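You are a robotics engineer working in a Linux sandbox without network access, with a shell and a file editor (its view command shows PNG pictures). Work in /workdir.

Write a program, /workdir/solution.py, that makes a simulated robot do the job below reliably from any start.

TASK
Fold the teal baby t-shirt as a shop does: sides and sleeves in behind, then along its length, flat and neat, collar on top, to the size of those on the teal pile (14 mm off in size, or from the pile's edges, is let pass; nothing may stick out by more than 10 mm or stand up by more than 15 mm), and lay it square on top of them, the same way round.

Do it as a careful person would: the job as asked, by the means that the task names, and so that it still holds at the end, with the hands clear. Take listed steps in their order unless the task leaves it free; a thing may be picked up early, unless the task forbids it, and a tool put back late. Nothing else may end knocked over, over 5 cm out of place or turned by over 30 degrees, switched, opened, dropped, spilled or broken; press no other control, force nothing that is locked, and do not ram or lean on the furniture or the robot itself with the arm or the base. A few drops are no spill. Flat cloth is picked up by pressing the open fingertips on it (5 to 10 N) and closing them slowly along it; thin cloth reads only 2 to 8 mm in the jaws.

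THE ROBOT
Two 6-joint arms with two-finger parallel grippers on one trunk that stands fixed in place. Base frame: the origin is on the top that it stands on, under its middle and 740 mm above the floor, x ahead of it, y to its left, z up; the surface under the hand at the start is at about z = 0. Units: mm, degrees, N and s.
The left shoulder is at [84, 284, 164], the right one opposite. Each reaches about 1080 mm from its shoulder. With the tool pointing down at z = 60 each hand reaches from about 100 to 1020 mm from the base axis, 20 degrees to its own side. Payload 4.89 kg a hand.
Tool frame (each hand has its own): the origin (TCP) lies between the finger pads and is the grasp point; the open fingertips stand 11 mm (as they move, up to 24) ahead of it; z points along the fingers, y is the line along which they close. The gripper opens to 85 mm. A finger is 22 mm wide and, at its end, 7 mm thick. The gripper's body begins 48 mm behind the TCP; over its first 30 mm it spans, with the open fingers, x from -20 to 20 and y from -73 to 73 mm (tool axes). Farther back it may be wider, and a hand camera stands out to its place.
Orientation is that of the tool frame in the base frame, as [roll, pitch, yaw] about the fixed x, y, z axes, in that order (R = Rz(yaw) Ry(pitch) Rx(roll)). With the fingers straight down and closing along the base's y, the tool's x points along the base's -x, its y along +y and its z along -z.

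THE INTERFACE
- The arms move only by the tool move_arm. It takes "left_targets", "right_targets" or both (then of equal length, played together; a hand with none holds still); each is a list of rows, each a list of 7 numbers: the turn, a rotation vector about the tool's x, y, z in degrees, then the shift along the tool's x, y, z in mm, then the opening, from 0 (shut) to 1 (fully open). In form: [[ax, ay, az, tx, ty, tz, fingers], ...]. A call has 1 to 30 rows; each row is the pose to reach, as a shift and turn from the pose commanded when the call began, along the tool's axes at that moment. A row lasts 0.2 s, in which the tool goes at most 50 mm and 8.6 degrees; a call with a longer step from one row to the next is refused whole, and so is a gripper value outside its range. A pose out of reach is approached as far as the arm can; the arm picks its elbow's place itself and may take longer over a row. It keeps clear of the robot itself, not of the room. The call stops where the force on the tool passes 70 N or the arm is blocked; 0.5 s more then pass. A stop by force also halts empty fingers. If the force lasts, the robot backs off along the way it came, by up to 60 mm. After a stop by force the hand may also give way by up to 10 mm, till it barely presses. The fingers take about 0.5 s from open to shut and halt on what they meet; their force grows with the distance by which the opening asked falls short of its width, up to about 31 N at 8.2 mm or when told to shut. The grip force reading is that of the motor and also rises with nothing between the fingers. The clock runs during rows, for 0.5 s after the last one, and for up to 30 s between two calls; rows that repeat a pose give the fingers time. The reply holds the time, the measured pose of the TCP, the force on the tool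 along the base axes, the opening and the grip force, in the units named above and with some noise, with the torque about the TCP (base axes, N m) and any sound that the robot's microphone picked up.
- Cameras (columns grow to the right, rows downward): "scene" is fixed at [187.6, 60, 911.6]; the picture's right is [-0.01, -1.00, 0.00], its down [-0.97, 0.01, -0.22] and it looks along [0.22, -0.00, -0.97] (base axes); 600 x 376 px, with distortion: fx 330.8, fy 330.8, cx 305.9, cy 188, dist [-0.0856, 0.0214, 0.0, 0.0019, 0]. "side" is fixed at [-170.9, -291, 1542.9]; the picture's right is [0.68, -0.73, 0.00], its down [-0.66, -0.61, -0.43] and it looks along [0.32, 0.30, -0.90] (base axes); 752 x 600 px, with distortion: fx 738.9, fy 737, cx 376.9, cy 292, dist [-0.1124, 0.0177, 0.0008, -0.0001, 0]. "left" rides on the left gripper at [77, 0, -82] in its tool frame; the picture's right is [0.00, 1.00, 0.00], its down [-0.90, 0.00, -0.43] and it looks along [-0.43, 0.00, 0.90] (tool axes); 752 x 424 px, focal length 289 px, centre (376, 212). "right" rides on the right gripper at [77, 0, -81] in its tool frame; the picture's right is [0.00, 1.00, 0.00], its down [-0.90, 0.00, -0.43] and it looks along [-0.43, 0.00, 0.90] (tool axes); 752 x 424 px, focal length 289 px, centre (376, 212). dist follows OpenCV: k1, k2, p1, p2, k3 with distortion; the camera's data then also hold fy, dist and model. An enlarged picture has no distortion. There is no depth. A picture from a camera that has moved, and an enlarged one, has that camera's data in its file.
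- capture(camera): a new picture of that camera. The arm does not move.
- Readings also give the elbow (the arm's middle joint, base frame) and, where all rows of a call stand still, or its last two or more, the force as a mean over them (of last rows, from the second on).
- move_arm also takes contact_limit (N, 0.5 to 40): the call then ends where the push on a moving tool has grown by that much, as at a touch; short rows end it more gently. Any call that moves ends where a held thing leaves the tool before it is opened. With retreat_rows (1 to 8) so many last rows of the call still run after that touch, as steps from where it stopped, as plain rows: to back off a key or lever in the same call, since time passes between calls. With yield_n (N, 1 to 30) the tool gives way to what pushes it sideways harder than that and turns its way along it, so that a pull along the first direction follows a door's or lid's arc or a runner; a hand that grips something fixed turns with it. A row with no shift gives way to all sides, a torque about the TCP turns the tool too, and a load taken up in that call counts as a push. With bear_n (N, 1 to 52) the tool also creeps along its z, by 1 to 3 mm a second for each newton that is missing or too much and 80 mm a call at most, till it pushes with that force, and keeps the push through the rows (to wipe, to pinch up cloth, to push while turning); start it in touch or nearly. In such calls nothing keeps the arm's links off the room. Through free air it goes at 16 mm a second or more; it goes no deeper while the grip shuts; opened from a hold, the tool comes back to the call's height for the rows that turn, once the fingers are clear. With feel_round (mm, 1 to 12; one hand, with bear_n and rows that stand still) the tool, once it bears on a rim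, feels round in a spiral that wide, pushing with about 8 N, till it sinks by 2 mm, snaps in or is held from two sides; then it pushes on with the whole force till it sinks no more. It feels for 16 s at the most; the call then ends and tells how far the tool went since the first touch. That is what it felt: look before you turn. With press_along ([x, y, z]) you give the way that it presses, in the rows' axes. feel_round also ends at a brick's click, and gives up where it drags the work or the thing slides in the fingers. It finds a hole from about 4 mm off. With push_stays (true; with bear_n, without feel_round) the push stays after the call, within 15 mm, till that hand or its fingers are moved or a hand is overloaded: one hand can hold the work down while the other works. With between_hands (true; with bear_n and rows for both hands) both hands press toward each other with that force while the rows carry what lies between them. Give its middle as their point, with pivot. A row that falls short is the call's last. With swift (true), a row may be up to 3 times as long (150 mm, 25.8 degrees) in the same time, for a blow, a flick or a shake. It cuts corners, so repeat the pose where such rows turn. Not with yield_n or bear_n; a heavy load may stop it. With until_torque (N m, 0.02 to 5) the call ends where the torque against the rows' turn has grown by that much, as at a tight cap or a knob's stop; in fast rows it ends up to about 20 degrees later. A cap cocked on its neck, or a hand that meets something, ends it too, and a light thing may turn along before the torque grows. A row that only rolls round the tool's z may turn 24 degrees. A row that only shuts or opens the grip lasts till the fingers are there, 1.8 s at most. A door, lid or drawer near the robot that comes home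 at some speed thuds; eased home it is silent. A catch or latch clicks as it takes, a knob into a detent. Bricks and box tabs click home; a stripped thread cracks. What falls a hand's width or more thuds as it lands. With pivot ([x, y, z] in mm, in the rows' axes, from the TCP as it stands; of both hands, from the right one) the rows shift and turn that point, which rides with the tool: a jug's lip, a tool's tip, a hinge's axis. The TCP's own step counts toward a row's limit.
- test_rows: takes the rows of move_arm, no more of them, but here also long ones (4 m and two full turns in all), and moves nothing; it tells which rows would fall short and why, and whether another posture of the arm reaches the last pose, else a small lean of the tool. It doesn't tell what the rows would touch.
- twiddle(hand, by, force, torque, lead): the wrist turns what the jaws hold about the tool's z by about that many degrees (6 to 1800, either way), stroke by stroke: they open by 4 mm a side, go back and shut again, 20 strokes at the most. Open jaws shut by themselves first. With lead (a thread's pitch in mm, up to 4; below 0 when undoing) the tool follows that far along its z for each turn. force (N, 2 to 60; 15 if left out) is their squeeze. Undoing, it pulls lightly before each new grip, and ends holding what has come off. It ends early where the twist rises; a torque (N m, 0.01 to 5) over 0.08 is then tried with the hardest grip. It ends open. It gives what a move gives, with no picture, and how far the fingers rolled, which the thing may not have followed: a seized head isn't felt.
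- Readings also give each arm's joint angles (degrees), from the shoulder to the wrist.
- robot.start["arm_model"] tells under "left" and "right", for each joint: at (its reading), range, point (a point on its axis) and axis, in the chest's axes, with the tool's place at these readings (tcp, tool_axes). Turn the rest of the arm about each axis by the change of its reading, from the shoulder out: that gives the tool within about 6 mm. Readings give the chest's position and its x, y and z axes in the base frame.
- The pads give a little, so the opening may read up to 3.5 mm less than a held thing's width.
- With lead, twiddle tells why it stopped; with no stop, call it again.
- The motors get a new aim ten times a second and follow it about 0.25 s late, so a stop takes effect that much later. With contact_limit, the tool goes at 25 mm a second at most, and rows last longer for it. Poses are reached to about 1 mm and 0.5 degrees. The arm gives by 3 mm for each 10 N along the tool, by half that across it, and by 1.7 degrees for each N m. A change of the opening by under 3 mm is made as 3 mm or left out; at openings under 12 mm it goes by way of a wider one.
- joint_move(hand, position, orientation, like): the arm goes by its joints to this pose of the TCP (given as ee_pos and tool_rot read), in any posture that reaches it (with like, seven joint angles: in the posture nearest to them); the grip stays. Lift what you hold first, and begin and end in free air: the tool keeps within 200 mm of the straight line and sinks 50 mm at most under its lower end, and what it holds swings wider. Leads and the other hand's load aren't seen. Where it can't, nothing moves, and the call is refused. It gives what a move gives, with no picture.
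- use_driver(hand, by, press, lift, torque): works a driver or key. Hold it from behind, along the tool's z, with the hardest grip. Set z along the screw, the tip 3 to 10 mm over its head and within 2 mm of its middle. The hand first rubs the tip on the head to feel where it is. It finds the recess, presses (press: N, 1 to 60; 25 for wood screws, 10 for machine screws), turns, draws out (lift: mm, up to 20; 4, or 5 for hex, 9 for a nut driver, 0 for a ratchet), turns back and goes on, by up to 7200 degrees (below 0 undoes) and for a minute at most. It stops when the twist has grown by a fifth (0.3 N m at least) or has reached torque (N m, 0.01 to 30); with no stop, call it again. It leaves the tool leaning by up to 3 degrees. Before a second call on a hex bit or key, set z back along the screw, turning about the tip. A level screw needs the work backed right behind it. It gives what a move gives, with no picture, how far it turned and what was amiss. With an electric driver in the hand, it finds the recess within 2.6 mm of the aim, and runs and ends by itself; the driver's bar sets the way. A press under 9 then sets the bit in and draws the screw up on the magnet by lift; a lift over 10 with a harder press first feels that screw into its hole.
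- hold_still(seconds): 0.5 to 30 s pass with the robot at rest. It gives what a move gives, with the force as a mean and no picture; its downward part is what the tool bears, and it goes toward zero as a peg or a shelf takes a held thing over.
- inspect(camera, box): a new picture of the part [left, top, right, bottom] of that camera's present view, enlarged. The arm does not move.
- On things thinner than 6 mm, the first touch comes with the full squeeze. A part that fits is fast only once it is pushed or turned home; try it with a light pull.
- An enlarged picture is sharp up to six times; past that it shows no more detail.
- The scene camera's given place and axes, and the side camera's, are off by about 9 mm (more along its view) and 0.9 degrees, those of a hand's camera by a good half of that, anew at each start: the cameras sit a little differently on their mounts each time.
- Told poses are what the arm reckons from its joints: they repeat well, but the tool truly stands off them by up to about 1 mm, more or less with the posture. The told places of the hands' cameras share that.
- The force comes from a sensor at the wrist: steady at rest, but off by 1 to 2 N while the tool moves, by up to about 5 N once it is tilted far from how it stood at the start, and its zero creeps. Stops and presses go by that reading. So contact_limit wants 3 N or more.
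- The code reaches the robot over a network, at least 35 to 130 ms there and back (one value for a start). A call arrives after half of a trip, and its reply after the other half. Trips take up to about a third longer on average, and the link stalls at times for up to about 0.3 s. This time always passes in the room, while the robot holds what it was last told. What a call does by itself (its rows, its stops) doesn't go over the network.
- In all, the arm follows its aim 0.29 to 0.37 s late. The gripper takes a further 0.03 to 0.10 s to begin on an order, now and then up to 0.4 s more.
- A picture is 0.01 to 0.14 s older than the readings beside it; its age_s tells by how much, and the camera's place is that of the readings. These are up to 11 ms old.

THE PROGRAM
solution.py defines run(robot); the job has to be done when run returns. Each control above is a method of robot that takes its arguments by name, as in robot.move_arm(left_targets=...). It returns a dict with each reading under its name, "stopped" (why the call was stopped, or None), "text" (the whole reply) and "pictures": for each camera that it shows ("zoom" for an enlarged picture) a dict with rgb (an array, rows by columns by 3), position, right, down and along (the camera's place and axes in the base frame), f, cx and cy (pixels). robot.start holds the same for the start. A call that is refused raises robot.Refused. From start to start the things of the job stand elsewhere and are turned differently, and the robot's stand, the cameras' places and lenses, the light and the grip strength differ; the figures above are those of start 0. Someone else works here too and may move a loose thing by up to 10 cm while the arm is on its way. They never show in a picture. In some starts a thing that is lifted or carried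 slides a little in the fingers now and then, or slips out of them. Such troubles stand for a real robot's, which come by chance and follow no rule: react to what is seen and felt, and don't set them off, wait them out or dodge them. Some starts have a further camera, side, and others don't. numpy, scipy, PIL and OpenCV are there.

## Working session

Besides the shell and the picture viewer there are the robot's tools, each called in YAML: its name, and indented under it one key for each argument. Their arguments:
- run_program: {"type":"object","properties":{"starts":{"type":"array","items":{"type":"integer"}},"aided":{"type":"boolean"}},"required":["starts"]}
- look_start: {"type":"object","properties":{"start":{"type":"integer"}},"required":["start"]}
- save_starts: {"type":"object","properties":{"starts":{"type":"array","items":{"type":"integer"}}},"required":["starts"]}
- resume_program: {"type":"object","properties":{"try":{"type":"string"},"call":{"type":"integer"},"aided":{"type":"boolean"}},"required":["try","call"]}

Start 0 reads:
t: 0.0
left_ee_pos: [437.4, 351.6, 267.4]
left_tool_rot: [-180.0, 0.0, -180.0]
left_wrist_force: [0.0, 0.0, 0.0]
left_moment: [0.0, 0.0, 0.0]
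left_grip_width: 85.1
left_finger_force: 0.0
left_joint angles: [-10.2, -17.5, 0.0, 116.3, 98.8, 90.0, -10.2]
left_elbow: [-64.9, 389.8, 569.1]
right_ee_pos: [376.6, -95.5, 316.2]
right_tool_rot: [180.0, 0.0, 179.9]
right_wrist_force: [0.0, 0.0, 0.0]
right_moment: [0.0, 0.0, 0.0]
right_grip_width: 85.1
right_finger_force: 0.0
right_joint angles: [28.5, -7.8, 0.0, 101.7, 94.0, 90.0, 28.6]
right_elbow: [6.0, -440.9, 584.9]
chest position: [-0.1, 0.1, 164.0]
chest axes: [[1.0, -0.0004, 0.0], [0.0004, 1.0, 0.0], [0.0, 0.0, 1.0]]
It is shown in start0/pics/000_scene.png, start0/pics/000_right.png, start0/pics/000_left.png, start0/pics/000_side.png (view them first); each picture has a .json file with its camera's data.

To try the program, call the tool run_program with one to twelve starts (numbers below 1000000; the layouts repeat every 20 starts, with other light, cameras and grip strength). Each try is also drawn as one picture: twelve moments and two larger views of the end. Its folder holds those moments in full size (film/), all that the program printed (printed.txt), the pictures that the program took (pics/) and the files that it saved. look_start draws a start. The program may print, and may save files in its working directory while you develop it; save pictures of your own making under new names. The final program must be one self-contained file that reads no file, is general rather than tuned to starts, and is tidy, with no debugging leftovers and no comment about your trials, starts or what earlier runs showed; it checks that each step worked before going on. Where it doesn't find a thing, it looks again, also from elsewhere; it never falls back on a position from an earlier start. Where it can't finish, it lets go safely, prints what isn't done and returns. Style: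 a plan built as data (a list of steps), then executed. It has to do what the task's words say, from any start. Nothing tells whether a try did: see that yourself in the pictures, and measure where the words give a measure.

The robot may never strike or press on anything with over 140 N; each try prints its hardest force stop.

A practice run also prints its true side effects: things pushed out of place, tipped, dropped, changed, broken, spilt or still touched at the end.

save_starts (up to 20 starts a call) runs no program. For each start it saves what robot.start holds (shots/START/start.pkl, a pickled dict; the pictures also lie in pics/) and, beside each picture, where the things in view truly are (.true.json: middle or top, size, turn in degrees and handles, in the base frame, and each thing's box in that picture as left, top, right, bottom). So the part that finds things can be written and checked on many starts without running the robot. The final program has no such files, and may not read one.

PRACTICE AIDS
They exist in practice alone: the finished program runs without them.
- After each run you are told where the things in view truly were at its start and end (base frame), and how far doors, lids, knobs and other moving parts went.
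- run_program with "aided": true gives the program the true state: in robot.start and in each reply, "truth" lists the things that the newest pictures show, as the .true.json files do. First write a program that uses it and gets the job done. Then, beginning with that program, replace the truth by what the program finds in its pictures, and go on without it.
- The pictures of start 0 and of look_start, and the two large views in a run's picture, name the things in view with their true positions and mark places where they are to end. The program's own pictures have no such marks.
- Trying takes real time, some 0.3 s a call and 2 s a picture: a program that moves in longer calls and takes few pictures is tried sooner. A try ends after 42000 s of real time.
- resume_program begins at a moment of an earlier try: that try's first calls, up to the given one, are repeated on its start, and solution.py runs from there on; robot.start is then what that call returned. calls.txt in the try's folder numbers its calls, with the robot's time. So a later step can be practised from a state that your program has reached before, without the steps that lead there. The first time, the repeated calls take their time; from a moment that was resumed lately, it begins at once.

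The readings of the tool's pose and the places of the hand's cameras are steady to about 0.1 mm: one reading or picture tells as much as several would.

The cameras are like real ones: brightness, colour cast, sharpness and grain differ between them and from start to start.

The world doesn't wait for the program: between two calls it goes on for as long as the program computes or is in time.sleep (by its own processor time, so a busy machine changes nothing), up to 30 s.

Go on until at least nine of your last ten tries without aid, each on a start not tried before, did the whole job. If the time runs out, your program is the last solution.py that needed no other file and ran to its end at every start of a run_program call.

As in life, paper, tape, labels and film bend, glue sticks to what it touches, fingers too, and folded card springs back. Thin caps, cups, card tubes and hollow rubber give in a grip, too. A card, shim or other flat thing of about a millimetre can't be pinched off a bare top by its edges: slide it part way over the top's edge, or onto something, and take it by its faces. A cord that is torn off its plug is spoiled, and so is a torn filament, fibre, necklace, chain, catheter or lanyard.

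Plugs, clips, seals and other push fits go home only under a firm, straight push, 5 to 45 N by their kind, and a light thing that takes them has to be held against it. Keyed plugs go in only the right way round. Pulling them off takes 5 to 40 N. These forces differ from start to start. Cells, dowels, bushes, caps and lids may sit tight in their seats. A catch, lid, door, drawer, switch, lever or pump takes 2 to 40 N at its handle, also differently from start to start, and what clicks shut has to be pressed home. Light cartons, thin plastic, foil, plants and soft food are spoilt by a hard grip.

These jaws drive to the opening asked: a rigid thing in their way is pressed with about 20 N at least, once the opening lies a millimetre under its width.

```bash
cd /workdir; ls -laR . | head -50; cat start0/pics/*.json; nproc; free -g; python3 -c "import numpy, scipy, cv2, PIL; print(numpy.__version__, scipy.__version__, cv2.__version__)"
```

```text
.:
total 16
drwxr-xr-x  4 agent agent 4096 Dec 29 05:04 .
drwxr-xr-x 22 root  root  4096 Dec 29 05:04 ..
drwxr-xr-x  2 agent agent 4096 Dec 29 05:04 pics
drwxr-xr-x  3 agent agent 4096 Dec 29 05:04 start0

./pics:
total 8
drwxr-xr-x 2 agent agent 4096 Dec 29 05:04 .
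drwxr-xr-x 4 agent agent 4096 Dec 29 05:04 ..

./start0:
total 12
drwxr-xr-x 3 agent agent 4096 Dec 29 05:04 .
drwxr-xr-x 4 agent agent 4096 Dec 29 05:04 ..
drwxr-xr-x 2 agent agent 4096 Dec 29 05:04 pics

./start0/pics:
total 1872
drwxr-xr-x 2 agent agent   4096 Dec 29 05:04 .
drwxr-xr-x 3 agent agent   4096 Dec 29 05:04 ..
-rw-r--r-- 1 agent agent    194 Jan  1  1970 000_left.json
-rw-r--r-- 1 agent agent 340269 Jan  1  1970 000_left.png
-rw-r--r-- 1 agent agent    194 Jan  1  1970 000_right.json
-rw-r--r-- 1 agent agent 469877 Jan  1  1970 000_right.png
-rw-r--r-- 1 agent agent    270 Jan  1  1970 000_scene.json
-rw-r--r-- 1 agent agent 344907 Jan  1  1970 000_scene.png
-rw-r--r-- 1 agent agent    276 Jan  1  1970 000_side.json
-rw-r--r-- 1 agent agent 728757 Jan  1  1970 000_side.png
{"position": [361.3, 352.5, 348.9], "right": [-0.0009, 1.0, -0.0005], "down": [0.9028, 0.0009, 0.4302], "along": [0.4302, -0.0001, -0.9028], "f": 288.7, "cx": 376.0, "cy": 212.0, "age_s": 0.125}{"position": [300.3, -95.1, 397.6], "right": [-0.0007, 1.0, -0.0012], "down": [0.9026, 0.0011, 0.4306], "along": [0.4306, -0.0008, -0.9026], "f": 288.7, "cx": 376.0, "cy": 212.0, "age_s": 0.122}{"position": [187.6, 60.0, 911.6], "right": [-0.0145, -0.9999, 0.0], "down": [-0.9746, 0.0141, -0.2237], "along": [0.2236, -0.0032, -0.9747], "f": 330.8, "cx": 305.9, "cy": 188.0, "fy": 330.8, "dist": [-0.0856, 0.0214, 0.0, 0.0019, 0], "model": "radial", "age_s": 0.125}{"position": [-170.9, -291.0, 1542.9], "right": [0.6817, -0.7316, 0.0], "down": [-0.6588, -0.6139, -0.4349], "along": [0.3182, 0.2965, -0.9005], "f": 738.9, "cx": 376.9, "cy": 292.0, "fy": 737.0, "dist": [-0.1124, 0.0177, 0.0008, -0.0001, 0], "model": "radial", "age_s": 0.12}2
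               total        used        free      shared  buff/cache   available
Mem:               3           0           3           0           0           3
Swap:              0           0           0
2.3.5 1.16.1 4.12.0
```

View /workdir/start0/pics/000_scene.png

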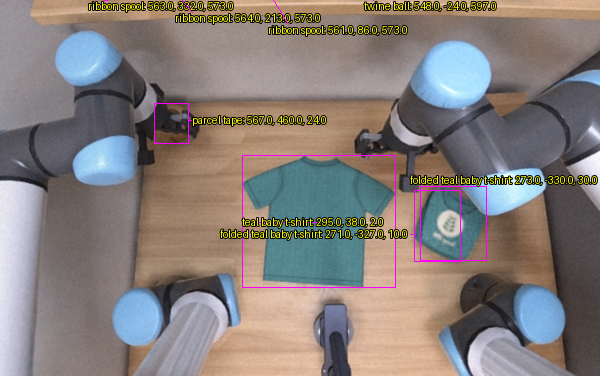

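View /workdir/start0/pics/000_side.png

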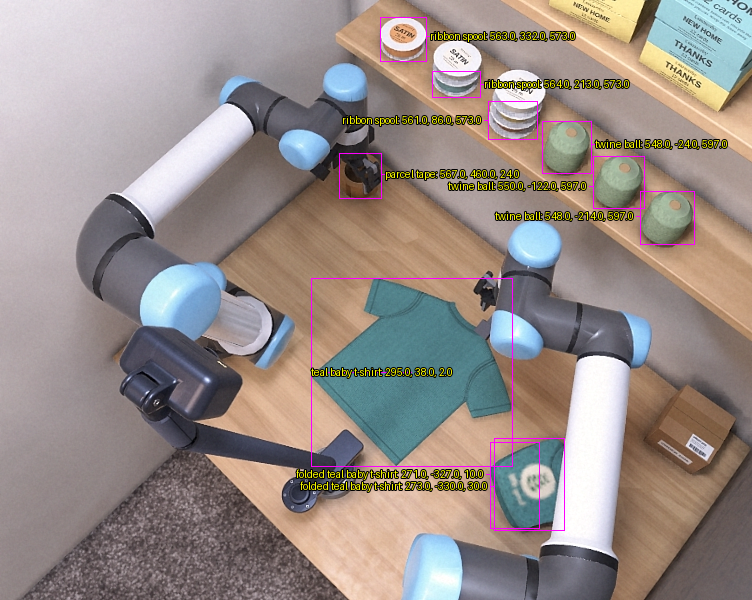

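View /workdir/start0/pics/000_left.png

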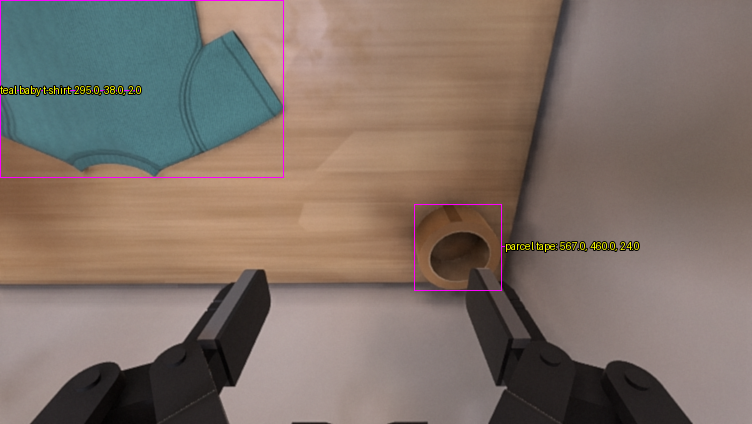

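View /workdir/start0/pics/000_right.png

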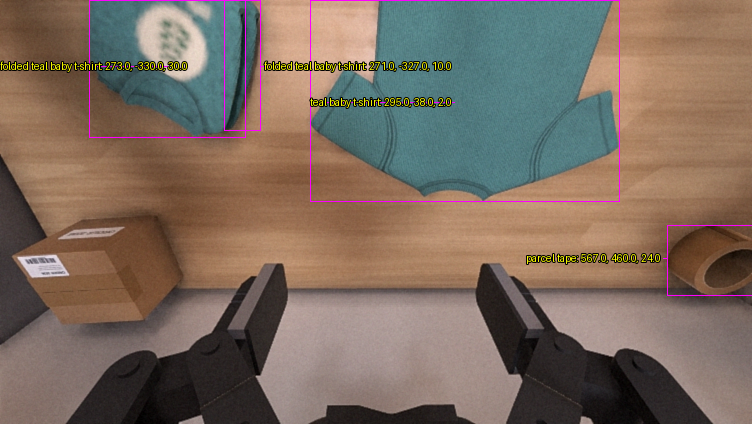

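save_starts:
  starts: [0,1,2,3,4,5,6,7,8,9,10,11,12,13,14,15,16,17,18,19]

```text
shots/0: start.pkl, pics/000_scene.true.json, pics/000_right.true.json, pics/000_left.true.json, pics/000_side.true.json
shots/1: start.pkl, pics/000_scene.true.json, pics/000_right.true.json, pics/000_left.true.json
shots/2: start.pkl, pics/000_scene.true.json, pics/000_right.true.json, pics/000_left.true.json
shots/3: start.pkl, pics/000_scene.true.json, pics/000_right.true.json, pics/000_left.true.json, pics/000_side.true.json
shots/4: start.pkl, pics/000_scene.true.json, pics/000_right.true.json, pics/000_left.true.json, pics/000_side.true.json
shots/5: start.pkl, pics/000_scene.true.json, pics/000_right.true.json, pics/000_left.true.json
shots/6: start.pkl, pics/000_scene.true.json, pics/000_right.true.json, pics/000_left.true.json, pics/000_side.true.json
shots/7: start.pkl, pics/000_scene.true.json, pics/000_right.true.json, pics/000_left.true.json, pics/000_side.true.json
shots/8: start.pkl, pics/000_scene.true.json, pics/000_right.true.json, pics/000_left.true.json, pics/000_side.true.json
shots/9: start.pkl, pics/000_scene.true.json, pics/000_right.true.json, pics/000_left.true.json
shots/10: start.pkl, pics/000_scene.true.json, pics/000_right.true.json, pics/000_left.true.json, pics/000_side.true.json
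shots/11: start.pkl, pics/000_scene.true.json, pics/000_right.true.json, pics/000_left.true.json, pics/000_side.true.json
shots/12: start.pkl, pics/000_scene.true.json, pics/000_right.true.json, pics/000_left.true.json
shots/13: start.pkl, pics/000_scene.true.json, pics/000_right.true.json, pics/000_left.true.json, pics/000_side.true.json
shots/14: start.pkl, pics/000_scene.true.json, pics/000_right.true.json, pics/000_left.true.json, pics/000_side.true.json
shots/15: start.pkl, pics/000_scene.true.json, pics/000_right.true.json, pics/000_left.true.json, pics/000_side.true.json
shots/16: start.pkl, pics/000_scene.true.json, pics/000_right.true.json, pics/000_left.true.json, pics/000_side.true.json
shots/17: start.pkl, pics/000_scene.true.json, pics/000_right.true.json, pics/000_left.true.json, pics/000_side.true.json
shots/18: start.pkl, pics/000_scene.true.json, pics/000_right.true.json, pics/000_left.true.json, pics/000_side.true.json
shots/19: start.pkl, pics/000_scene.true.json, pics/000_right.true.json, pics/000_left.true.json, pics/000_side.true.json
```

```bash
cd /workdir; ls shots/0 shots/0/pics; cat shots/0/pics/000_scene.true.json; echo; python3 -c "
import pickle
d=pickle.load(open('shots/0/start.pkl','rb'))
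for k,v in d.items():
    if k=='pictures':
        for c,p in v.items(): print(c,{a:(b.shape if a=='rgb' else b) for a,b in p.items()})
    else: print(k,':',v)
"
python3 - <<'E'
import json,glob
for s in range(20):
    seen={}
    for f in glob.glob(f'/workdir/shots/{s}/pics/*.true.json'):
        d=json.load(open(f))
        items=d if isinstance(d,list) else d.get('things',d)
        for t in items:
            t=dict(t); t.pop('box',None)
            seen[json.dumps(t)]=1
    print(s)
    for k in seen:
        if 'shirt' in k: print('   ',k)
E
```

```text
shots/0:
pics
start.pkl

shots/0/pics:
000_left.json
000_left.png
000_left.true.json
000_right.json
000_right.png
000_right.true.json
000_scene.json
000_scene.png
000_scene.true.json
000_side.json
000_side.png
000_side.true.json
{"time_s": 0.0, "things": [{"name": "teal baby t-shirt", "centre": [295.0, 38.0, 2.0], "corners": [[367.0, -177.0, 3.0], [397.0, 240.0, 3.0], [123.0, 185.0, 5.0], [103.0, -84.0, 2.0]], "top_z": 9.0, "own_corners": [[103.0, -84.0, 2.0], [123.0, 185.0, 5.0], [397.0, 240.0, 3.0], [367.0, -177.0, 3.0]], "lies_open": 1.0, "neck": [455.0, 26.0, 2.0], "box": [242, 155, 395, 287]}, {"name": "parcel tape", "centre": [567.0, 460.0, 24.0], "size": [104.0, 104.0, 48.0], "yaw": -86.0, "tilt": 0, "foot_top_z": [0.0, 48.0], "box": [154, 103, 188, 143]}, {"name": "ribbon spool", "centre": [563.0, 332.0, 573.0], "size": [80.0, 80.0, 26.0], "yaw": -80.0, "tilt": 0, "foot_top_z": [560.0, 586.0], "box": [88, -11, 126, -3]}, {"name": "twine ball", "centre": [550.0, -122.0, 597.0], "size": [64.0, 64.0, 74.0], "yaw": -95.0, "tilt": 0, "foot_top_z": [560.0, 634.0]}, {"name": "twine ball", "centre": [548.0, -24.0, 597.0], "size": [64.0, 64.0, 74.0], "yaw": -87.0, "tilt": 0, "foot_top_z": [560.0, 634.0], "box": [364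, -16, 383, -13]}, {"name": "twine ball", "centre": [548.0, -214.0, 597.0], "size": [64.0, 64.0, 74.0], "yaw": -92.0, "tilt": 0, "foot_top_z": [560.0, 634.0]}, {"name": "ribbon spool", "centre": [564.0, 213.0, 573.0], "size": [80.0, 80.0, 26.0], "yaw": -100.0, "tilt": 0, "foot_top_z": [560.0, 586.0], "box": [175, -14, 210, -8]}, {"name": "ribbon spool", "centre": [561.0, 86.0, 573.0], "size": [80.0, 80.0, 26.0], "yaw": -83.0, "tilt": 0, "foot_top_z": [560.0, 586.0], "box": [268, -16, 309, -9]}, {"name": "folded teal baby t-shirt", "centre": [273.0, -330.0, 30.0], "size": [163.0, 178.0, 20.0], "yaw": -117.0, "tilt": 0, "foot_top_z": [20.0, 40.0], "box": [420, 186, 486, 260]}, {"name": "folded teal baby t-shirt", "centre": [271.0, -327.0, 10.0], "size": [163.0, 178.0, 20.0], "yaw": -120.0, "tilt": 0, "foot_top_z": [-2.0, 22.0], "box": [414, 190, 460, 261]}]}
stopped : None
text : t: 0.0
left_ee_pos: [437.4, 351.6, 267.4]
left_tool_rot: [-180.0, 0.0, -180.0]
left_wrist_force: [0.0, 0.0, 0.0]
left_moment: [0.0, 0.0, 0.0]
left_grip_width: 85.1
left_finger_force: 0.0
left_joint angles: [-10.2, -17.5, 0.0, 116.3, 98.8, 90.0, -10.2]
left_elbow: [-64.9, 389.8, 569.1]
right_ee_pos: [376.6, -95.5, 316.2]
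right_tool_rot: [180.0, 0.0, 179.9]
right_wrist_force: [0.0, 0.0, 0.0]
right_moment: [0.0, 0.0, 0.0]
right_grip_width: 85.1
right_finger_force: 0.0
right_joint angles: [28.5, -7.8, 0.0, 101.7, 94.0, 90.0, 28.6]
right_elbow: [6.0, -440.9, 584.9]
chest position: [-0.1, 0.1, 164.0]
chest axes: [[1.0, -0.0004, 0.0], [0.0004, 1.0, 0.0], [0.0, 0.0, 1.0]]
t : 0.0
left_ee_pos : [437.4, 351.6, 267.4]
left_tool_rot : [-180.0, 0.0, -180.0]
left_wrist_force : [0.0, 0.0, 0.0]
left_moment : [0.0, 0.0, 0.0]
left_grip_width : 85.1
left_finger_force : 0.0
left_joint angles : [-10.2, -17.5, 0.0, 116.3, 98.8, 90.0, -10.2]
left_elbow : [-64.9, 389.8, 569.1]
right_ee_pos : [376.6, -95.5, 316.2]
right_tool_rot : [180.0, 0.0, 179.9]
right_wrist_force : [0.0, 0.0, 0.0]
right_moment : [0.0, 0.0, 0.0]
right_grip_width : 85.1
right_finger_force : 0.0
right_joint angles : [28.5, -7.8, 0.0, 101.7, 94.0, 90.0, 28.6]
right_elbow : [6.0, -440.9, 584.9]
chest position : [-0.1, 0.1, 164.0]
chest axes : [[1.0, -0.0004, 0.0], [0.0004, 1.0, 0.0], [0.0, 0.0, 1.0]]
scene {'position': array([187.6,  60. , 911.6]), 'right': array([-0.0145, -0.9999,  0.    ]), 'down': array([-0.9746,  0.0141, -0.2237]), 'along': array([ 0.2236, -0.0032, -0.9747]), 'f': 330.8, 'cx': 305.9, 'cy': 188.0, 'fy': 330.8, 'dist': array([-0.0856,  0.0214,  0.    ,  0.0019,  0.    ]), 'model': 'radial', 'age_s': 0.125, 'rgb': (376, 600, 3)}
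right {'position': array([300.3, -95.1, 397.6]), 'right': array([-7.0e-04,  1.0e+00, -1.2e-03]), 'down': array([0.9026, 0.0011, 0.4306]), 'along': array([ 4.306e-01, -8.000e-04, -9.026e-01]), 'f': 288.7, 'cx': 376.0, 'cy': 212.0, 'age_s': 0.122, 'rgb': (424, 752, 3)}
left {'position': array([361.3, 352.5, 348.9]), 'right': array([-9.e-04,  1.e+00, -5.e-04]), 'down': array([9.028e-01, 9.000e-04, 4.302e-01]), 'along': array([ 4.302e-01, -1.000e-04, -9.028e-01]), 'f': 288.7, 'cx': 376.0, 'cy': 212.0, 'age_s': 0.125, 'rgb': (424, 752, 3)}
side {'position': array([-170.9, -291. , 1542.9]), 'right': array([ 0.6817, -0.7316,  0.    ]), 'down': array([-0.6588, -0.6139, -0.4349]), 'along': array([ 0.3182,  0.2965, -0.9005]), 'f': 738.9, 'cx': 376.9, 'cy': 292.0, 'fy': 737.0, 'dist': array([-1.124e-01,  1.770e-02,  8.000e-04, -1.000e-04,  0.000e+00]), 'model': 'radial', 'age_s': 0.12, 'rgb': (600, 752, 3)}
arm_model : {'left': {'at': [-10.2, -17.55, 0.0, 116.3, 98.75, 90.04, -10.19], 'range': [[-170.0, 170.0], [-95.0, 112.0], [0.0, 0.0], [2.0, 164.0], [-66.0, 273.0], [-170.0, 170.0], [-175.0, 175.0]], 'point': [[60.0, 420.0, 0.0], [84.4, 284.2, 0.0], [84.4, 284.2, 0.0], [-64.9, 390.4, 405.3], [316.4, 459.0, 345.6], [338.9, 334.0, 345.6], [437.3, 351.8, 245.6]], 'axis': [[0.0, 0.0, -1.0], [-0.1771, 0.9842, 0.0], [0.0, 0.0, 0.0], [-0.1771, 0.9842, 0.0], [0.1771, -0.9842, 0.0], [0.9842, 0.1771, 0.0], [0.0001, -0.0006, 1.0]], 'slides': [False, False, False, False, False, False, False], 'tcp': [437.3, 351.9, 103.5], 'tool_axes': [[-1.0, -0.0001, 0.0001], [-0.0001, 1.0, 0.0006], [-0.0001, 0.0006, -1.0]]}, 'right': {'at': [28.55, -7.8, 0.0, 101.73, 93.95, 90.0, 28.58], 'range': [[-170.0, 170.0], [-95.0, 112.0], [0.0, 0.0], [2.0, 164.0], [-66.0, 273.0], [-170.0, 170.0], [-175.0, 175.0]],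 'point': [[60.0, -420.0, 0.0], [-5.9, -298.8, 0.0], [-5.9, -298.8, 0.0], [6.0, -441.4, 421.1], [349.5, -254.5, 394.2], [288.8, -143.0, 394.2], [376.7, -95.2, 294.3]], 'axis': [[0.0, 0.0, 1.0], [-0.4779, 0.8784, 0.0], [0.0, 0.0, 0.0], [-0.4779, 0.8784, 0.0], [0.4779, -0.8784, 0.0], [-0.8784, -0.4779, -0.0004], [0.0003, 0.0002, -1.0]], 'slides': [False, False, False, False, False, False, False], 'tcp': [376.8, -95.1, 152.2], 'tool_axes': [[-1.0, 0.0007, -0.0003], [0.0007, 1.0, 0.0002], [0.0003, 0.0002, -1.0]]}}
0
    {"name": "teal baby t-shirt", "centre": [295.0, 38.0, 2.0], "corners": [[367.0, -177.0, 3.0], [397.0, 240.0, 3.0], [123.0, 185.0, 5.0], [103.0, -84.0, 2.0]], "top_z": 9.0, "own_corners": [[103.0, -84.0, 2.0], [123.0, 185.0, 5.0], [397.0, 240.0, 3.0], [367.0, -177.0, 3.0]], "lies_open": 1.0, "neck": [455.0, 26.0, 2.0]}
    {"name": "folded teal baby t-shirt", "centre": [273.0, -330.0, 30.0], "size": [163.0, 178.0, 20.0], "yaw": -117.0, "tilt": 0, "foot_top_z": [20.0, 40.0]}
    {"name": "folded teal baby t-shirt", "centre": [271.0, -327.0, 10.0], "size": [163.0, 178.0, 20.0], "yaw": -120.0, "tilt": 0, "foot_top_z": [-2.0, 22.0]}
1
    {"name": "teal baby t-shirt", "centre": [316.0, 100.0, 2.0], "corners": [[206.0, -97.0, 2.0], [482.0, -54.0, 3.0], [310.0, 327.0, 3.0], [95.0, 148.0, 5.0]], "top_z": 9.0, "own_corners": [[206.0, -97.0, 2.0], [95.0, 148.0, 5.0], [310.0, 327.0, 3.0], [482.0, -54.0, 3.0]], "lies_open": 1.0, "neck": [463.0, 167.0, 2.0]}
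    {"name": "folded teal baby t-shirt", "centre": [297.0, -384.0, 30.0], "size": [163.0, 178.0, 20.0], "yaw": -71.0, "tilt": 0, "foot_top_z": [20.0, 40.0]}
    {"name": "folded teal baby t-shirt", "centre": [293.0, -376.0, 10.0], "size": [163.0, 178.0, 20.0], "yaw": -74.0, "tilt": 0, "foot_top_z": [-2.0, 22.0]}
2
    {"name": "teal baby t-shirt", "centre": [366.0, 76.0, 2.0], "corners": [[413.0, -146.0, 3.0], [493.0, 265.0, 3.0], [214.0, 243.0, 5.0], [162.0, -21.0, 2.0]], "top_z": 9.0, "own_corners": [[162.0, -21.0, 2.0], [214.0, 243.0, 5.0], [493.0, 265.0, 3.0], [413.0, -146.0, 3.0]], "lies_open": 1.0, "neck": [524.0, 46.0, 2.0]}
    {"name": "folded teal baby t-shirt", "centre": [374.0, -366.0, 30.0], "size": [163.0, 178.0, 20.0], "yaw": -79.0, "tilt": 0, "foot_top_z": [20.0, 40.0]}
    {"name": "folded teal baby t-shirt", "centre": [371.0, -358.0, 10.0], "size": [163.0, 178.0, 20.0], "yaw": -82.0, "tilt": 0, "foot_top_z": [-2.0, 22.0]}
3
    {"name": "teal baby t-shirt", "centre": [402.0, 82.0, 2.0], "corners": [[427.0, -144.0, 3.0], [546.0, 257.0, 3.0], [266.0, 262.0, 5.0], [190.0, 4.0, 2.0]], "top_z": 9.0, "own_corners": [[190.0, 4.0, 2.0], [266.0, 262.0, 5.0], [546.0, 257.0, 3.0], [427.0, -144.0, 3.0]], "lies_open": 1.0, "neck": [557.0, 36.0, 2.0]}
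    {"name": "folded teal baby t-shirt", "centre": [366.0, -380.0, 30.0], "size": [163.0, 178.0, 20.0], "yaw": -118.0, "tilt": 0, "foot_top_z": [20.0, 40.0]}
    {"name": "folded teal baby t-shirt", "centre": [364.0, -377.0, 10.0], "size": [163.0, 178.0, 20.0], "yaw": -120.0, "tilt": 0, "foot_top_z": [-2.0, 22.0]}
4
    {"name": "teal baby t-shirt", "centre": [242.0, 160.0, 2.0], "corners": [[80.0, 2.0, 2.0], [357.0, -35.0, 3.0], [300.0, 380.0, 3.0], [43.0, 269.0, 5.0]], "top_z": 9.0, "own_corners": [[80.0, 2.0, 2.0], [43.0, 269.0, 5.0], [300.0, 380.0, 3.0], [357.0, -35.0, 3.0]], "lies_open": 1.0, "neck": [401.0, 182.0, 2.0]}
    {"name": "folded teal baby t-shirt", "centre": [287.0, -335.0, 30.0], "size": [163.0, 178.0, 20.0], "yaw": -91.0, "tilt": 0, "foot_top_z": [20.0, 40.0]}
    {"name": "folded teal baby t-shirt", "centre": [284.0, -334.0, 10.0], "size": [163.0, 178.0, 20.0], "yaw": -94.0, "tilt": 0, "foot_top_z": [-2.0, 22.0]}
5
    {"name": "teal baby t-shirt", "centre": [342.0, 92.0, 2.0], "corners": [[200.0, -84.0, 2.0], [479.0, -89.0, 3.0], [376.0, 316.0, 3.0], [133.0, 177.0, 5.0]], "top_z": 9.0, "own_corners": [[200.0, -84.0, 2.0], [133.0, 177.0, 5.0], [376.0, 316.0, 3.0], [479.0, -89.0, 3.0]], "lies_open": 1.0, "neck": [498.0, 132.0, 2.0]}
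    {"name": "folded teal baby t-shirt", "centre": [252.0, -332.0, 30.0], "size": [163.0, 178.0, 20.0], "yaw": -81.0, "tilt": 0, "foot_top_z": [20.0, 40.0]}
    {"name": "folded teal baby t-shirt", "centre": [250.0, -325.0, 10.0], "size": [163.0, 178.0, 20.0], "yaw": -84.0, "tilt": 0, "foot_top_z": [-2.0, 22.0]}
6
    {"name": "teal baby t-shirt", "centre": [342.0, 63.0, 2.0], "corners": [[164.0, -78.0, 2.0], [436.0, -143.0, 3.0], [422.0, 275.0, 3.0], [155.0, 191.0, 5.0]], "top_z": 9.0, "own_corners": [[164.0, -78.0, 2.0], [155.0, 191.0, 5.0], [422.0, 275.0, 3.0], [436.0, -143.0, 3.0]], "lies_open": 1.0, "neck": [502.0, 68.0, 2.0]}
    {"name": "folded teal baby t-shirt", "centre": [265.0, -357.0, 30.0], "size": [163.0, 178.0, 20.0], "yaw": -87.0, "tilt": 0, "foot_top_z": [20.0, 40.0]}
    {"name": "folded teal baby t-shirt", "centre": [262.0, -354.0, 10.0], "size": [163.0, 178.0, 20.0], "yaw": -90.0, "tilt": 0, "foot_top_z": [-2.0, 22.0]}
7
    {"name": "teal baby t-shirt", "centre": [404.0, 120.0, 2.0], "corners": [[416.0, -107.0, 3.0], [558.0, 286.0, 3.0], [279.0, 308.0, 5.0], [187.0, 55.0, 2.0]], "top_z": 9.0, "own_corners": [[187.0, 55.0, 2.0], [279.0, 308.0, 5.0], [558.0, 286.0, 3.0], [416.0, -107.0, 3.0]], "lies_open": 1.0, "neck": [556.0, 65.0, 2.0]}
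    {"name": "folded teal baby t-shirt", "centre": [314.0, -338.0, 30.0], "size": [163.0, 178.0, 20.0], "yaw": -81.0, "tilt": 0, "foot_top_z": [20.0, 40.0]}
    {"name": "folded teal baby t-shirt", "centre": [312.0, -330.0, 10.0], "size": [163.0, 178.0, 20.0], "yaw": -84.0, "tilt": 0, "foot_top_z": [-2.0, 22.0]}
8
    {"name": "teal baby t-shirt", "centre": [330.0, 85.0, 2.0], "corners": [[181.0, -87.0, 2.0], [461.0, -100.0, 3.0], [369.0, 308.0, 3.0], [122.0, 176.0, 5.0]], "top_z": 9.0, "own_corners": [[181.0, -87.0, 2.0], [122.0, 176.0, 5.0], [369.0, 308.0, 3.0], [461.0, -100.0, 3.0]], "lies_open": 1.0, "neck": [486.0, 120.0, 2.0]}
    {"name": "folded teal baby t-shirt", "centre": [274.0, -328.0, 30.0], "size": [163.0, 178.0, 20.0], "yaw": -81.0, "tilt": 0, "foot_top_z": [20.0, 40.0]}
    {"name": "folded teal baby t-shirt", "centre": [271.0, -320.0, 10.0], "size": [163.0, 178.0, 20.0], "yaw": -84.0, "tilt": 0, "foot_top_z": [-2.0, 22.0]}
9
    {"name": "teal baby t-shirt", "centre": [353.0, 48.0, 2.0], "corners": [[172.0, -89.0, 2.0], [443.0, -160.0, 3.0], [438.0, 258.0, 3.0], [169.0, 180.0, 5.0]], "top_z": 9.0, "own_corners": [[172.0, -89.0, 2.0], [169.0, 180.0, 5.0], [438.0, 258.0, 3.0], [443.0, -160.0, 3.0]], "lies_open": 1.0, "neck": [513.0, 50.0, 2.0]}
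    {"name": "folded teal baby t-shirt", "centre": [413.0, -284.0, 30.0], "size": [163.0, 178.0, 20.0], "yaw": -64.0, "tilt": 0, "foot_top_z": [20.0, 40.0]}
    {"name": "folded teal baby t-shirt", "centre": [408.0, -277.0, 10.0], "size": [163.0, 178.0, 20.0], "yaw": -67.0, "tilt": 0, "foot_top_z": [-2.0, 22.0]}
10
    {"name": "teal baby t-shirt", "centre": [253.0, 87.0, 2.0], "corners": [[95.0, -76.0, 2.0], [373.0, -106.0, 3.0], [305.0, 307.0, 3.0], [51.0, 190.0, 5.0]], "top_z": 9.0, "own_corners": [[95.0, -76.0, 2.0], [51.0, 190.0, 5.0], [305.0, 307.0, 3.0], [373.0, -106.0, 3.0]], "lies_open": 1.0, "neck": [411.0, 113.0, 2.0]}
    {"name": "folded teal baby t-shirt", "centre": [301.0, -342.0, 30.0], "size": [163.0, 178.0, 20.0], "yaw": -113.0, "tilt": 0, "foot_top_z": [20.0, 40.0]}
    {"name": "folded teal baby t-shirt", "centre": [298.0, -342.0, 10.0], "size": [163.0, 178.0, 20.0], "yaw": -116.0, "tilt": 0, "foot_top_z": [-2.0, 22.0]}
11
    {"name": "teal baby t-shirt", "centre": [372.0, 94.0, 2.0], "corners": [[417.0, -128.0, 3.0], [498.0, 282.0, 3.0], [219.0, 261.0, 5.0], [167.0, -3.0, 2.0]], "top_z": 9.0, "own_corners": [[167.0, -3.0, 2.0], [219.0, 261.0, 5.0], [498.0, 282.0, 3.0], [417.0, -128.0, 3.0]], "lies_open": 1.0, "neck": [529.0, 63.0, 2.0]}
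    {"name": "folded teal baby t-shirt", "centre": [189.0, -210.0, 30.0], "size": [163.0, 178.0, 20.0], "yaw": -101.0, "tilt": 0, "foot_top_z": [20.0, 40.0]}
    {"name": "folded teal baby t-shirt", "centre": [185.0, -214.0, 10.0], "size": [163.0, 178.0, 20.0], "yaw": -103.0, "tilt": 0, "foot_top_z": [-2.0, 22.0]}
12
    {"name": "teal baby t-shirt", "centre": [466.0, 133.0, 2.0], "corners": [[533.0, -83.0, 3.0], [573.0, 333.0, 3.0], [297.0, 285.0, 5.0], [271.0, 17.0, 2.0]], "top_z": 9.0, "own_corners": [[271.0, 17.0, 2.0], [297.0, 285.0, 5.0], [573.0, 333.0, 3.0], [533.0, -83.0, 3.0]], "lies_open": 1.0, "neck": [626.0, 118.0, 2.0]}
    {"name": "folded teal baby t-shirt", "centre": [290.0, -345.0, 30.0], "size": [163.0, 178.0, 20.0], "yaw": -95.0, "tilt": 0, "foot_top_z": [20.0, 40.0]}
    {"name": "folded teal baby t-shirt", "centre": [287.0, -346.0, 10.0], "size": [163.0, 178.0, 20.0], "yaw": -97.0, "tilt": 0, "foot_top_z": [-2.0, 22.0]}
13
    {"name": "teal baby t-shirt", "centre": [342.0, 100.0, 2.0], "corners": [[166.0, -42.0, 2.0], [438.0, -105.0, 3.0], [420.0, 313.0, 3.0], [154.0, 227.0, 5.0]], "top_z": 9.0, "own_corners": [[166.0, -42.0, 2.0], [154.0, 227.0, 5.0], [420.0, 313.0, 3.0], [438.0, -105.0, 3.0]], "lies_open": 1.0, "neck": [502.0, 107.0, 2.0]}
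    {"name": "folded teal baby t-shirt", "centre": [241.0, -269.0, 30.0], "size": [163.0, 178.0, 20.0], "yaw": -101.0, "tilt": 0, "foot_top_z": [20.0, 40.0]}
    {"name": "folded teal baby t-shirt", "centre": [238.0, -273.0, 10.0], "size": [163.0, 178.0, 20.0], "yaw": -104.0, "tilt": 0, "foot_top_z": [-2.0, 22.0]}
14
    {"name": "teal baby t-shirt", "centre": [377.0, 142.0, 2.0], "corners": [[248.0, -44.0, 2.0], [528.0, -28.0, 3.0], [394.0, 368.0, 3.0], [162.0, 211.0, 5.0]], "top_z": 9.0, "own_corners": [[248.0, -44.0, 2.0], [162.0, 211.0, 5.0], [394.0, 368.0, 3.0], [528.0, -28.0, 3.0]], "lies_open": 1.0, "neck": [530.0, 194.0, 2.0]}
    {"name": "folded teal baby t-shirt", "centre": [363.0, -311.0, 30.0], "size": [163.0, 178.0, 20.0], "yaw": -127.0, "tilt": 0, "foot_top_z": [20.0, 40.0]}
    {"name": "folded teal baby t-shirt", "centre": [361.0, -303.0, 10.0], "size": [163.0, 178.0, 20.0], "yaw": -129.0, "tilt": 0, "foot_top_z": [-2.0, 22.0]}
15
    {"name": "teal baby t-shirt", "centre": [382.0, 107.0, 2.0], "corners": [[218.0, -49.0, 2.0], [495.0, -89.0, 3.0], [443.0, 326.0, 3.0], [184.0, 218.0, 5.0]], "top_z": 9.0, "own_corners": [[218.0, -49.0, 2.0], [184.0, 218.0, 5.0], [443.0, 326.0, 3.0], [495.0, -89.0, 3.0]], "lies_open": 1.0, "neck": [541.0, 127.0, 2.0]}
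    {"name": "folded teal baby t-shirt", "centre": [303.0, -371.0, 30.0], "size": [163.0, 178.0, 20.0], "yaw": -113.0, "tilt": 0, "foot_top_z": [20.0, 40.0]}
    {"name": "folded teal baby t-shirt", "centre": [300.0, -371.0, 10.0], "size": [163.0, 178.0, 20.0], "yaw": -116.0, "tilt": 0, "foot_top_z": [-2.0, 22.0]}
16
    {"name": "teal baby t-shirt", "centre": [345.0, 62.0, 2.0], "corners": [[401.0, -157.0, 3.0], [462.0, 257.0, 3.0], [184.0, 222.0, 5.0], [145.0, -45.0, 2.0]], "top_z": 9.0, "own_corners": [[145.0, -45.0, 2.0], [184.0, 222.0, 5.0], [462.0, 257.0, 3.0], [401.0, -157.0, 3.0]], "lies_open": 1.0, "neck": [504.0, 39.0, 2.0]}
    {"name": "folded teal baby t-shirt", "centre": [288.0, -249.0, 30.0], "size": [163.0, 178.0, 20.0], "yaw": -67.0, "tilt": 0, "foot_top_z": [20.0, 40.0]}
    {"name": "folded teal baby t-shirt", "centre": [284.0, -242.0, 10.0], "size": [163.0, 178.0, 20.0], "yaw": -70.0, "tilt": 0, "foot_top_z": [-2.0, 22.0]}
17
    {"name": "teal baby t-shirt", "centre": [282.0, 28.0, 2.0], "corners": [[362.0, -184.0, 3.0], [377.0, 234.0, 3.0], [104.0, 169.0, 5.0], [95.0, -100.0, 2.0]], "top_z": 9.0, "own_corners": [[95.0, -100.0, 2.0], [104.0, 169.0, 5.0], [377.0, 234.0, 3.0], [362.0, -184.0, 3.0]], "lies_open": 1.0, "neck": [442.0, 22.0, 2.0]}
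    {"name": "folded teal baby t-shirt", "centre": [320.0, -308.0, 30.0], "size": [163.0, 178.0, 20.0], "yaw": -61.0, "tilt": 0, "foot_top_z": [20.0, 40.0]}
    {"name": "folded teal baby t-shirt", "centre": [315.0, -304.0, 10.0], "size": [163.0, 178.0, 20.0], "yaw": -64.0, "tilt": 0, "foot_top_z": [-2.0, 22.0]}
18
    {"name": "teal baby t-shirt", "centre": [297.0, 61.0, 2.0], "corners": [[301.0, -166.0, 3.0], [456.0, 222.0, 3.0], [178.0, 253.0, 5.0], [78.0, 3.0, 2.0]], "top_z": 9.0, "own_corners": [[78.0, 3.0, 2.0], [178.0, 253.0, 5.0], [456.0, 222.0, 3.0], [301.0, -166.0, 3.0]], "lies_open": 1.0, "neck": [447.0, 1.0, 2.0]}
    {"name": "folded teal baby t-shirt", "centre": [333.0, -271.0, 30.0], "size": [163.0, 178.0, 20.0], "yaw": -106.0, "tilt": 0, "foot_top_z": [20.0, 40.0]}
    {"name": "folded teal baby t-shirt", "centre": [329.0, -275.0, 10.0], "size": [163.0, 178.0, 20.0], "yaw": -108.0, "tilt": 0, "foot_top_z": [-2.0, 22.0]}
19
    {"name": "teal baby t-shirt", "centre": [364.0, 77.0, 2.0], "corners": [[362.0, -150.0, 3.0], [528.0, 234.0, 3.0], [251.0, 272.0, 5.0], [144.0, 25.0, 2.0]], "top_z": 9.0, "own_corners": [[144.0, 25.0, 2.0], [251.0, 272.0, 5.0], [528.0, 234.0, 3.0], [362.0, -150.0, 3.0]], "lies_open": 1.0, "neck": [512.0, 13.0, 2.0]}
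    {"name": "folded teal baby t-shirt", "centre": [334.0, -258.0, 30.0], "size": [163.0, 178.0, 20.0], "yaw": -91.0, "tilt": 0, "foot_top_z": [20.0, 40.0]}
    {"name": "folded teal baby t-shirt", "centre": [331.0, -257.0, 10.0], "size": [163.0, 178.0, 20.0], "yaw": -93.0, "tilt": 0, "foot_top_z": [-2.0, 22.0]}
```

```bash
cd /workdir; mkdir -p view; python3 - <<'E'
import pickle,cv2,numpy as np
ims=[]
for s in range(20):
    d=pickle.load(open(f'shots/{s}/start.pkl','rb'))
    im=d['pictures']['scene']['rgb'][:,:,::-1].copy()
    print(s,im.shape,d['pictures']['scene']['position'],d['pictures']['scene']['f'],d['left_ee_pos'],d['right_ee_pos'],d['left_tool_rot'],d['right_tool_rot'],d['chest position'])
    im=cv2.resize(im,(600,376))
    cv2.putText(im,str(s),(10,30),0,1,(0,0,255),2)
    ims.append(im)
cv2.imwrite('view/m0.png',np.vstack([np.hstack(ims[i:i+3]) for i in (0,3,6)]))
cv2.imwrite('view/m1.png',np.vstack([np.hstack((ims+ims)[i:i+3]) for i in (9,12,15,18)]))
E
```

```text
0 (376, 600, 3) [187.6  60.  911.6] 330.8 [437.4, 351.6, 267.4] [376.6, -95.5, 316.2] [-180.0, 0.0, -180.0] [180.0, 0.0, 179.9] [-0.1, 0.1, 164.0]
1 (376, 600, 3) [ 78.2 120.5 910.9] 465.2 [443.7, 342.8, 286.7] [459.0, -124.3, 303.2] [-180.0, 0.0, 179.9] [179.9, 0.1, 180.0] [0.2, 0.0, 164.0]
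2 (376, 600, 3) [ 99.6 126.4 898.3] 405.9 [394.8, 263.9, 326.9] [457.8, -127.4, 309.1] [-179.9, 0.0, -180.0] [179.9, 0.1, 180.0] [0.0, -0.0, 164.0]
3 (376, 600, 3) [285.2  62.6 918.9] 354.3 [528.7, 314.3, 293.1] [543.7, -136.8, 271.4] [-180.0, 0.0, 179.9] [179.9, 0.0, 180.0] [-0.2, -0.1, 164.0]
4 (376, 600, 3) [116.1  76.3 911. ] 330.9 [351.9, 437.0, 270.1] [474.2, -21.7, 213.0] [180.0, 0.0, 180.0] [180.0, 0.1, 180.0] [0.2, -0.3, 164.0]
5 (376, 600, 3) [ 62.6  96.4 860.6] 470.8 [412.3, 234.7, 324.9] [383.4, -59.1, 325.3] [180.0, 0.0, 179.9] [179.9, 0.0, -179.9] [-0.0, -0.0, 164.0]
6 (376, 600, 3) [134.9   4.8 871.4] 390.7 [445.6, 340.5, 258.0] [384.6, -48.3, 250.1] [-180.0, 0.0, 179.9] [180.0, -0.1, 180.0] [0.1, 0.1, 164.0]
7 (376, 600, 3) [172.7 120.1 874.9] 470.8 [454.3, 328.5, 267.7] [555.5, -77.5, 236.8] [-180.0, -0.1, 179.9] [-180.0, 0.0, -180.0] [0.1, -0.1, 164.0]
8 (376, 600, 3) [113.3  64.1 900.5] 383.1 [374.9, 417.3, 314.7] [387.3, -32.8, 317.7] [-180.0, 0.0, 180.0] [180.0, 0.0, 179.9] [-0.1, -0.1, 163.9]
9 (376, 600, 3) [166.5 154.7 896.5] 372.3 [455.7, 327.1, 271.2] [468.5, -74.1, 239.7] [180.0, 0.0, 179.9] [-179.9, 0.0, -179.9] [0.1, -0.1, 164.0]
10 (376, 600, 3) [ 61.9 115.  854.3] 441.4 [409.5, 239.9, 316.4] [457.1, -127.3, 235.7] [180.0, 0.1, 180.0] [179.9, 0.1, 180.0] [0.1, -0.0, 164.0]
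11 (376, 600, 3) [138.3 181.3 916.6] 470.8 [452.9, 330.4, 323.8] [381.4, -73.6, 319.7] [-179.9, -0.1, 180.0] [180.0, 0.0, -180.0] [0.0, 0.1, 164.1]
12 (376, 600, 3) [207.4 153.9 910.7] 456.7 [469.2, 307.9, 321.2] [545.8, -129.1, 303.6] [180.0, 0.0, 180.0] [179.9, 0.1, 180.0] [0.1, -0.1, 164.2]
13 (376, 600, 3) [ 82.3 154.7 895.9] 470.8 [434.4, 354.1, 233.3] [470.5, -65.0, 329.9] [180.0, 0.1, 179.9] [180.0, 0.0, 179.9] [-0.1, 0.0, 163.9]
14 (376, 600, 3) [ 18.7 100.2 850.6] 470.8 [388.4, 404.8, 270.3] [469.1, -72.4, 255.8] [180.0, 0.0, 179.9] [-180.0, 0.0, 180.0] [-0.1, -0.1, 163.9]
15 (376, 600, 3) [193.8 147.1 909. ] 454.2 [563.5, 366.7, 242.9] [550.8, -107.5, 264.1] [180.0, 0.0, -180.0] [180.0, 0.0, 179.9] [-0.0, -0.0, 164.0]
16 (376, 600, 3) [191.9  63.1 891.5] 470.8 [488.3, 277.3, 242.7] [453.7, -139.9, 243.6] [-180.0, 0.0, -179.9] [180.0, 0.0, -180.0] [-0.1, -0.1, 164.0]
17 (376, 600, 3) [ 33.2 160.2 838.5] 470.8 [392.6, 267.2, 266.7] [377.8, -88.0, 289.6] [-180.0, 0.2, 179.9] [179.9, 0.0, 179.9] [-0.1, -0.0, 164.0]
18 (376, 600, 3) [172.7 126.5 890.8] 418.1 [470.7, 305.4, 237.0] [380.2, -77.0, 323.6] [180.0, 0.0, 179.9] [-179.8, 0.2, 179.8] [0.1, 0.1, 164.0]
19 (376, 600, 3) [220.6 152.4 902.8] 422.5 [468.7, 307.2, 239.9] [464.1, -99.9, 241.2] [179.9, 0.0, -180.0] [180.0, 0.0, -180.0] [0.1, 0.2, 163.9]
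```

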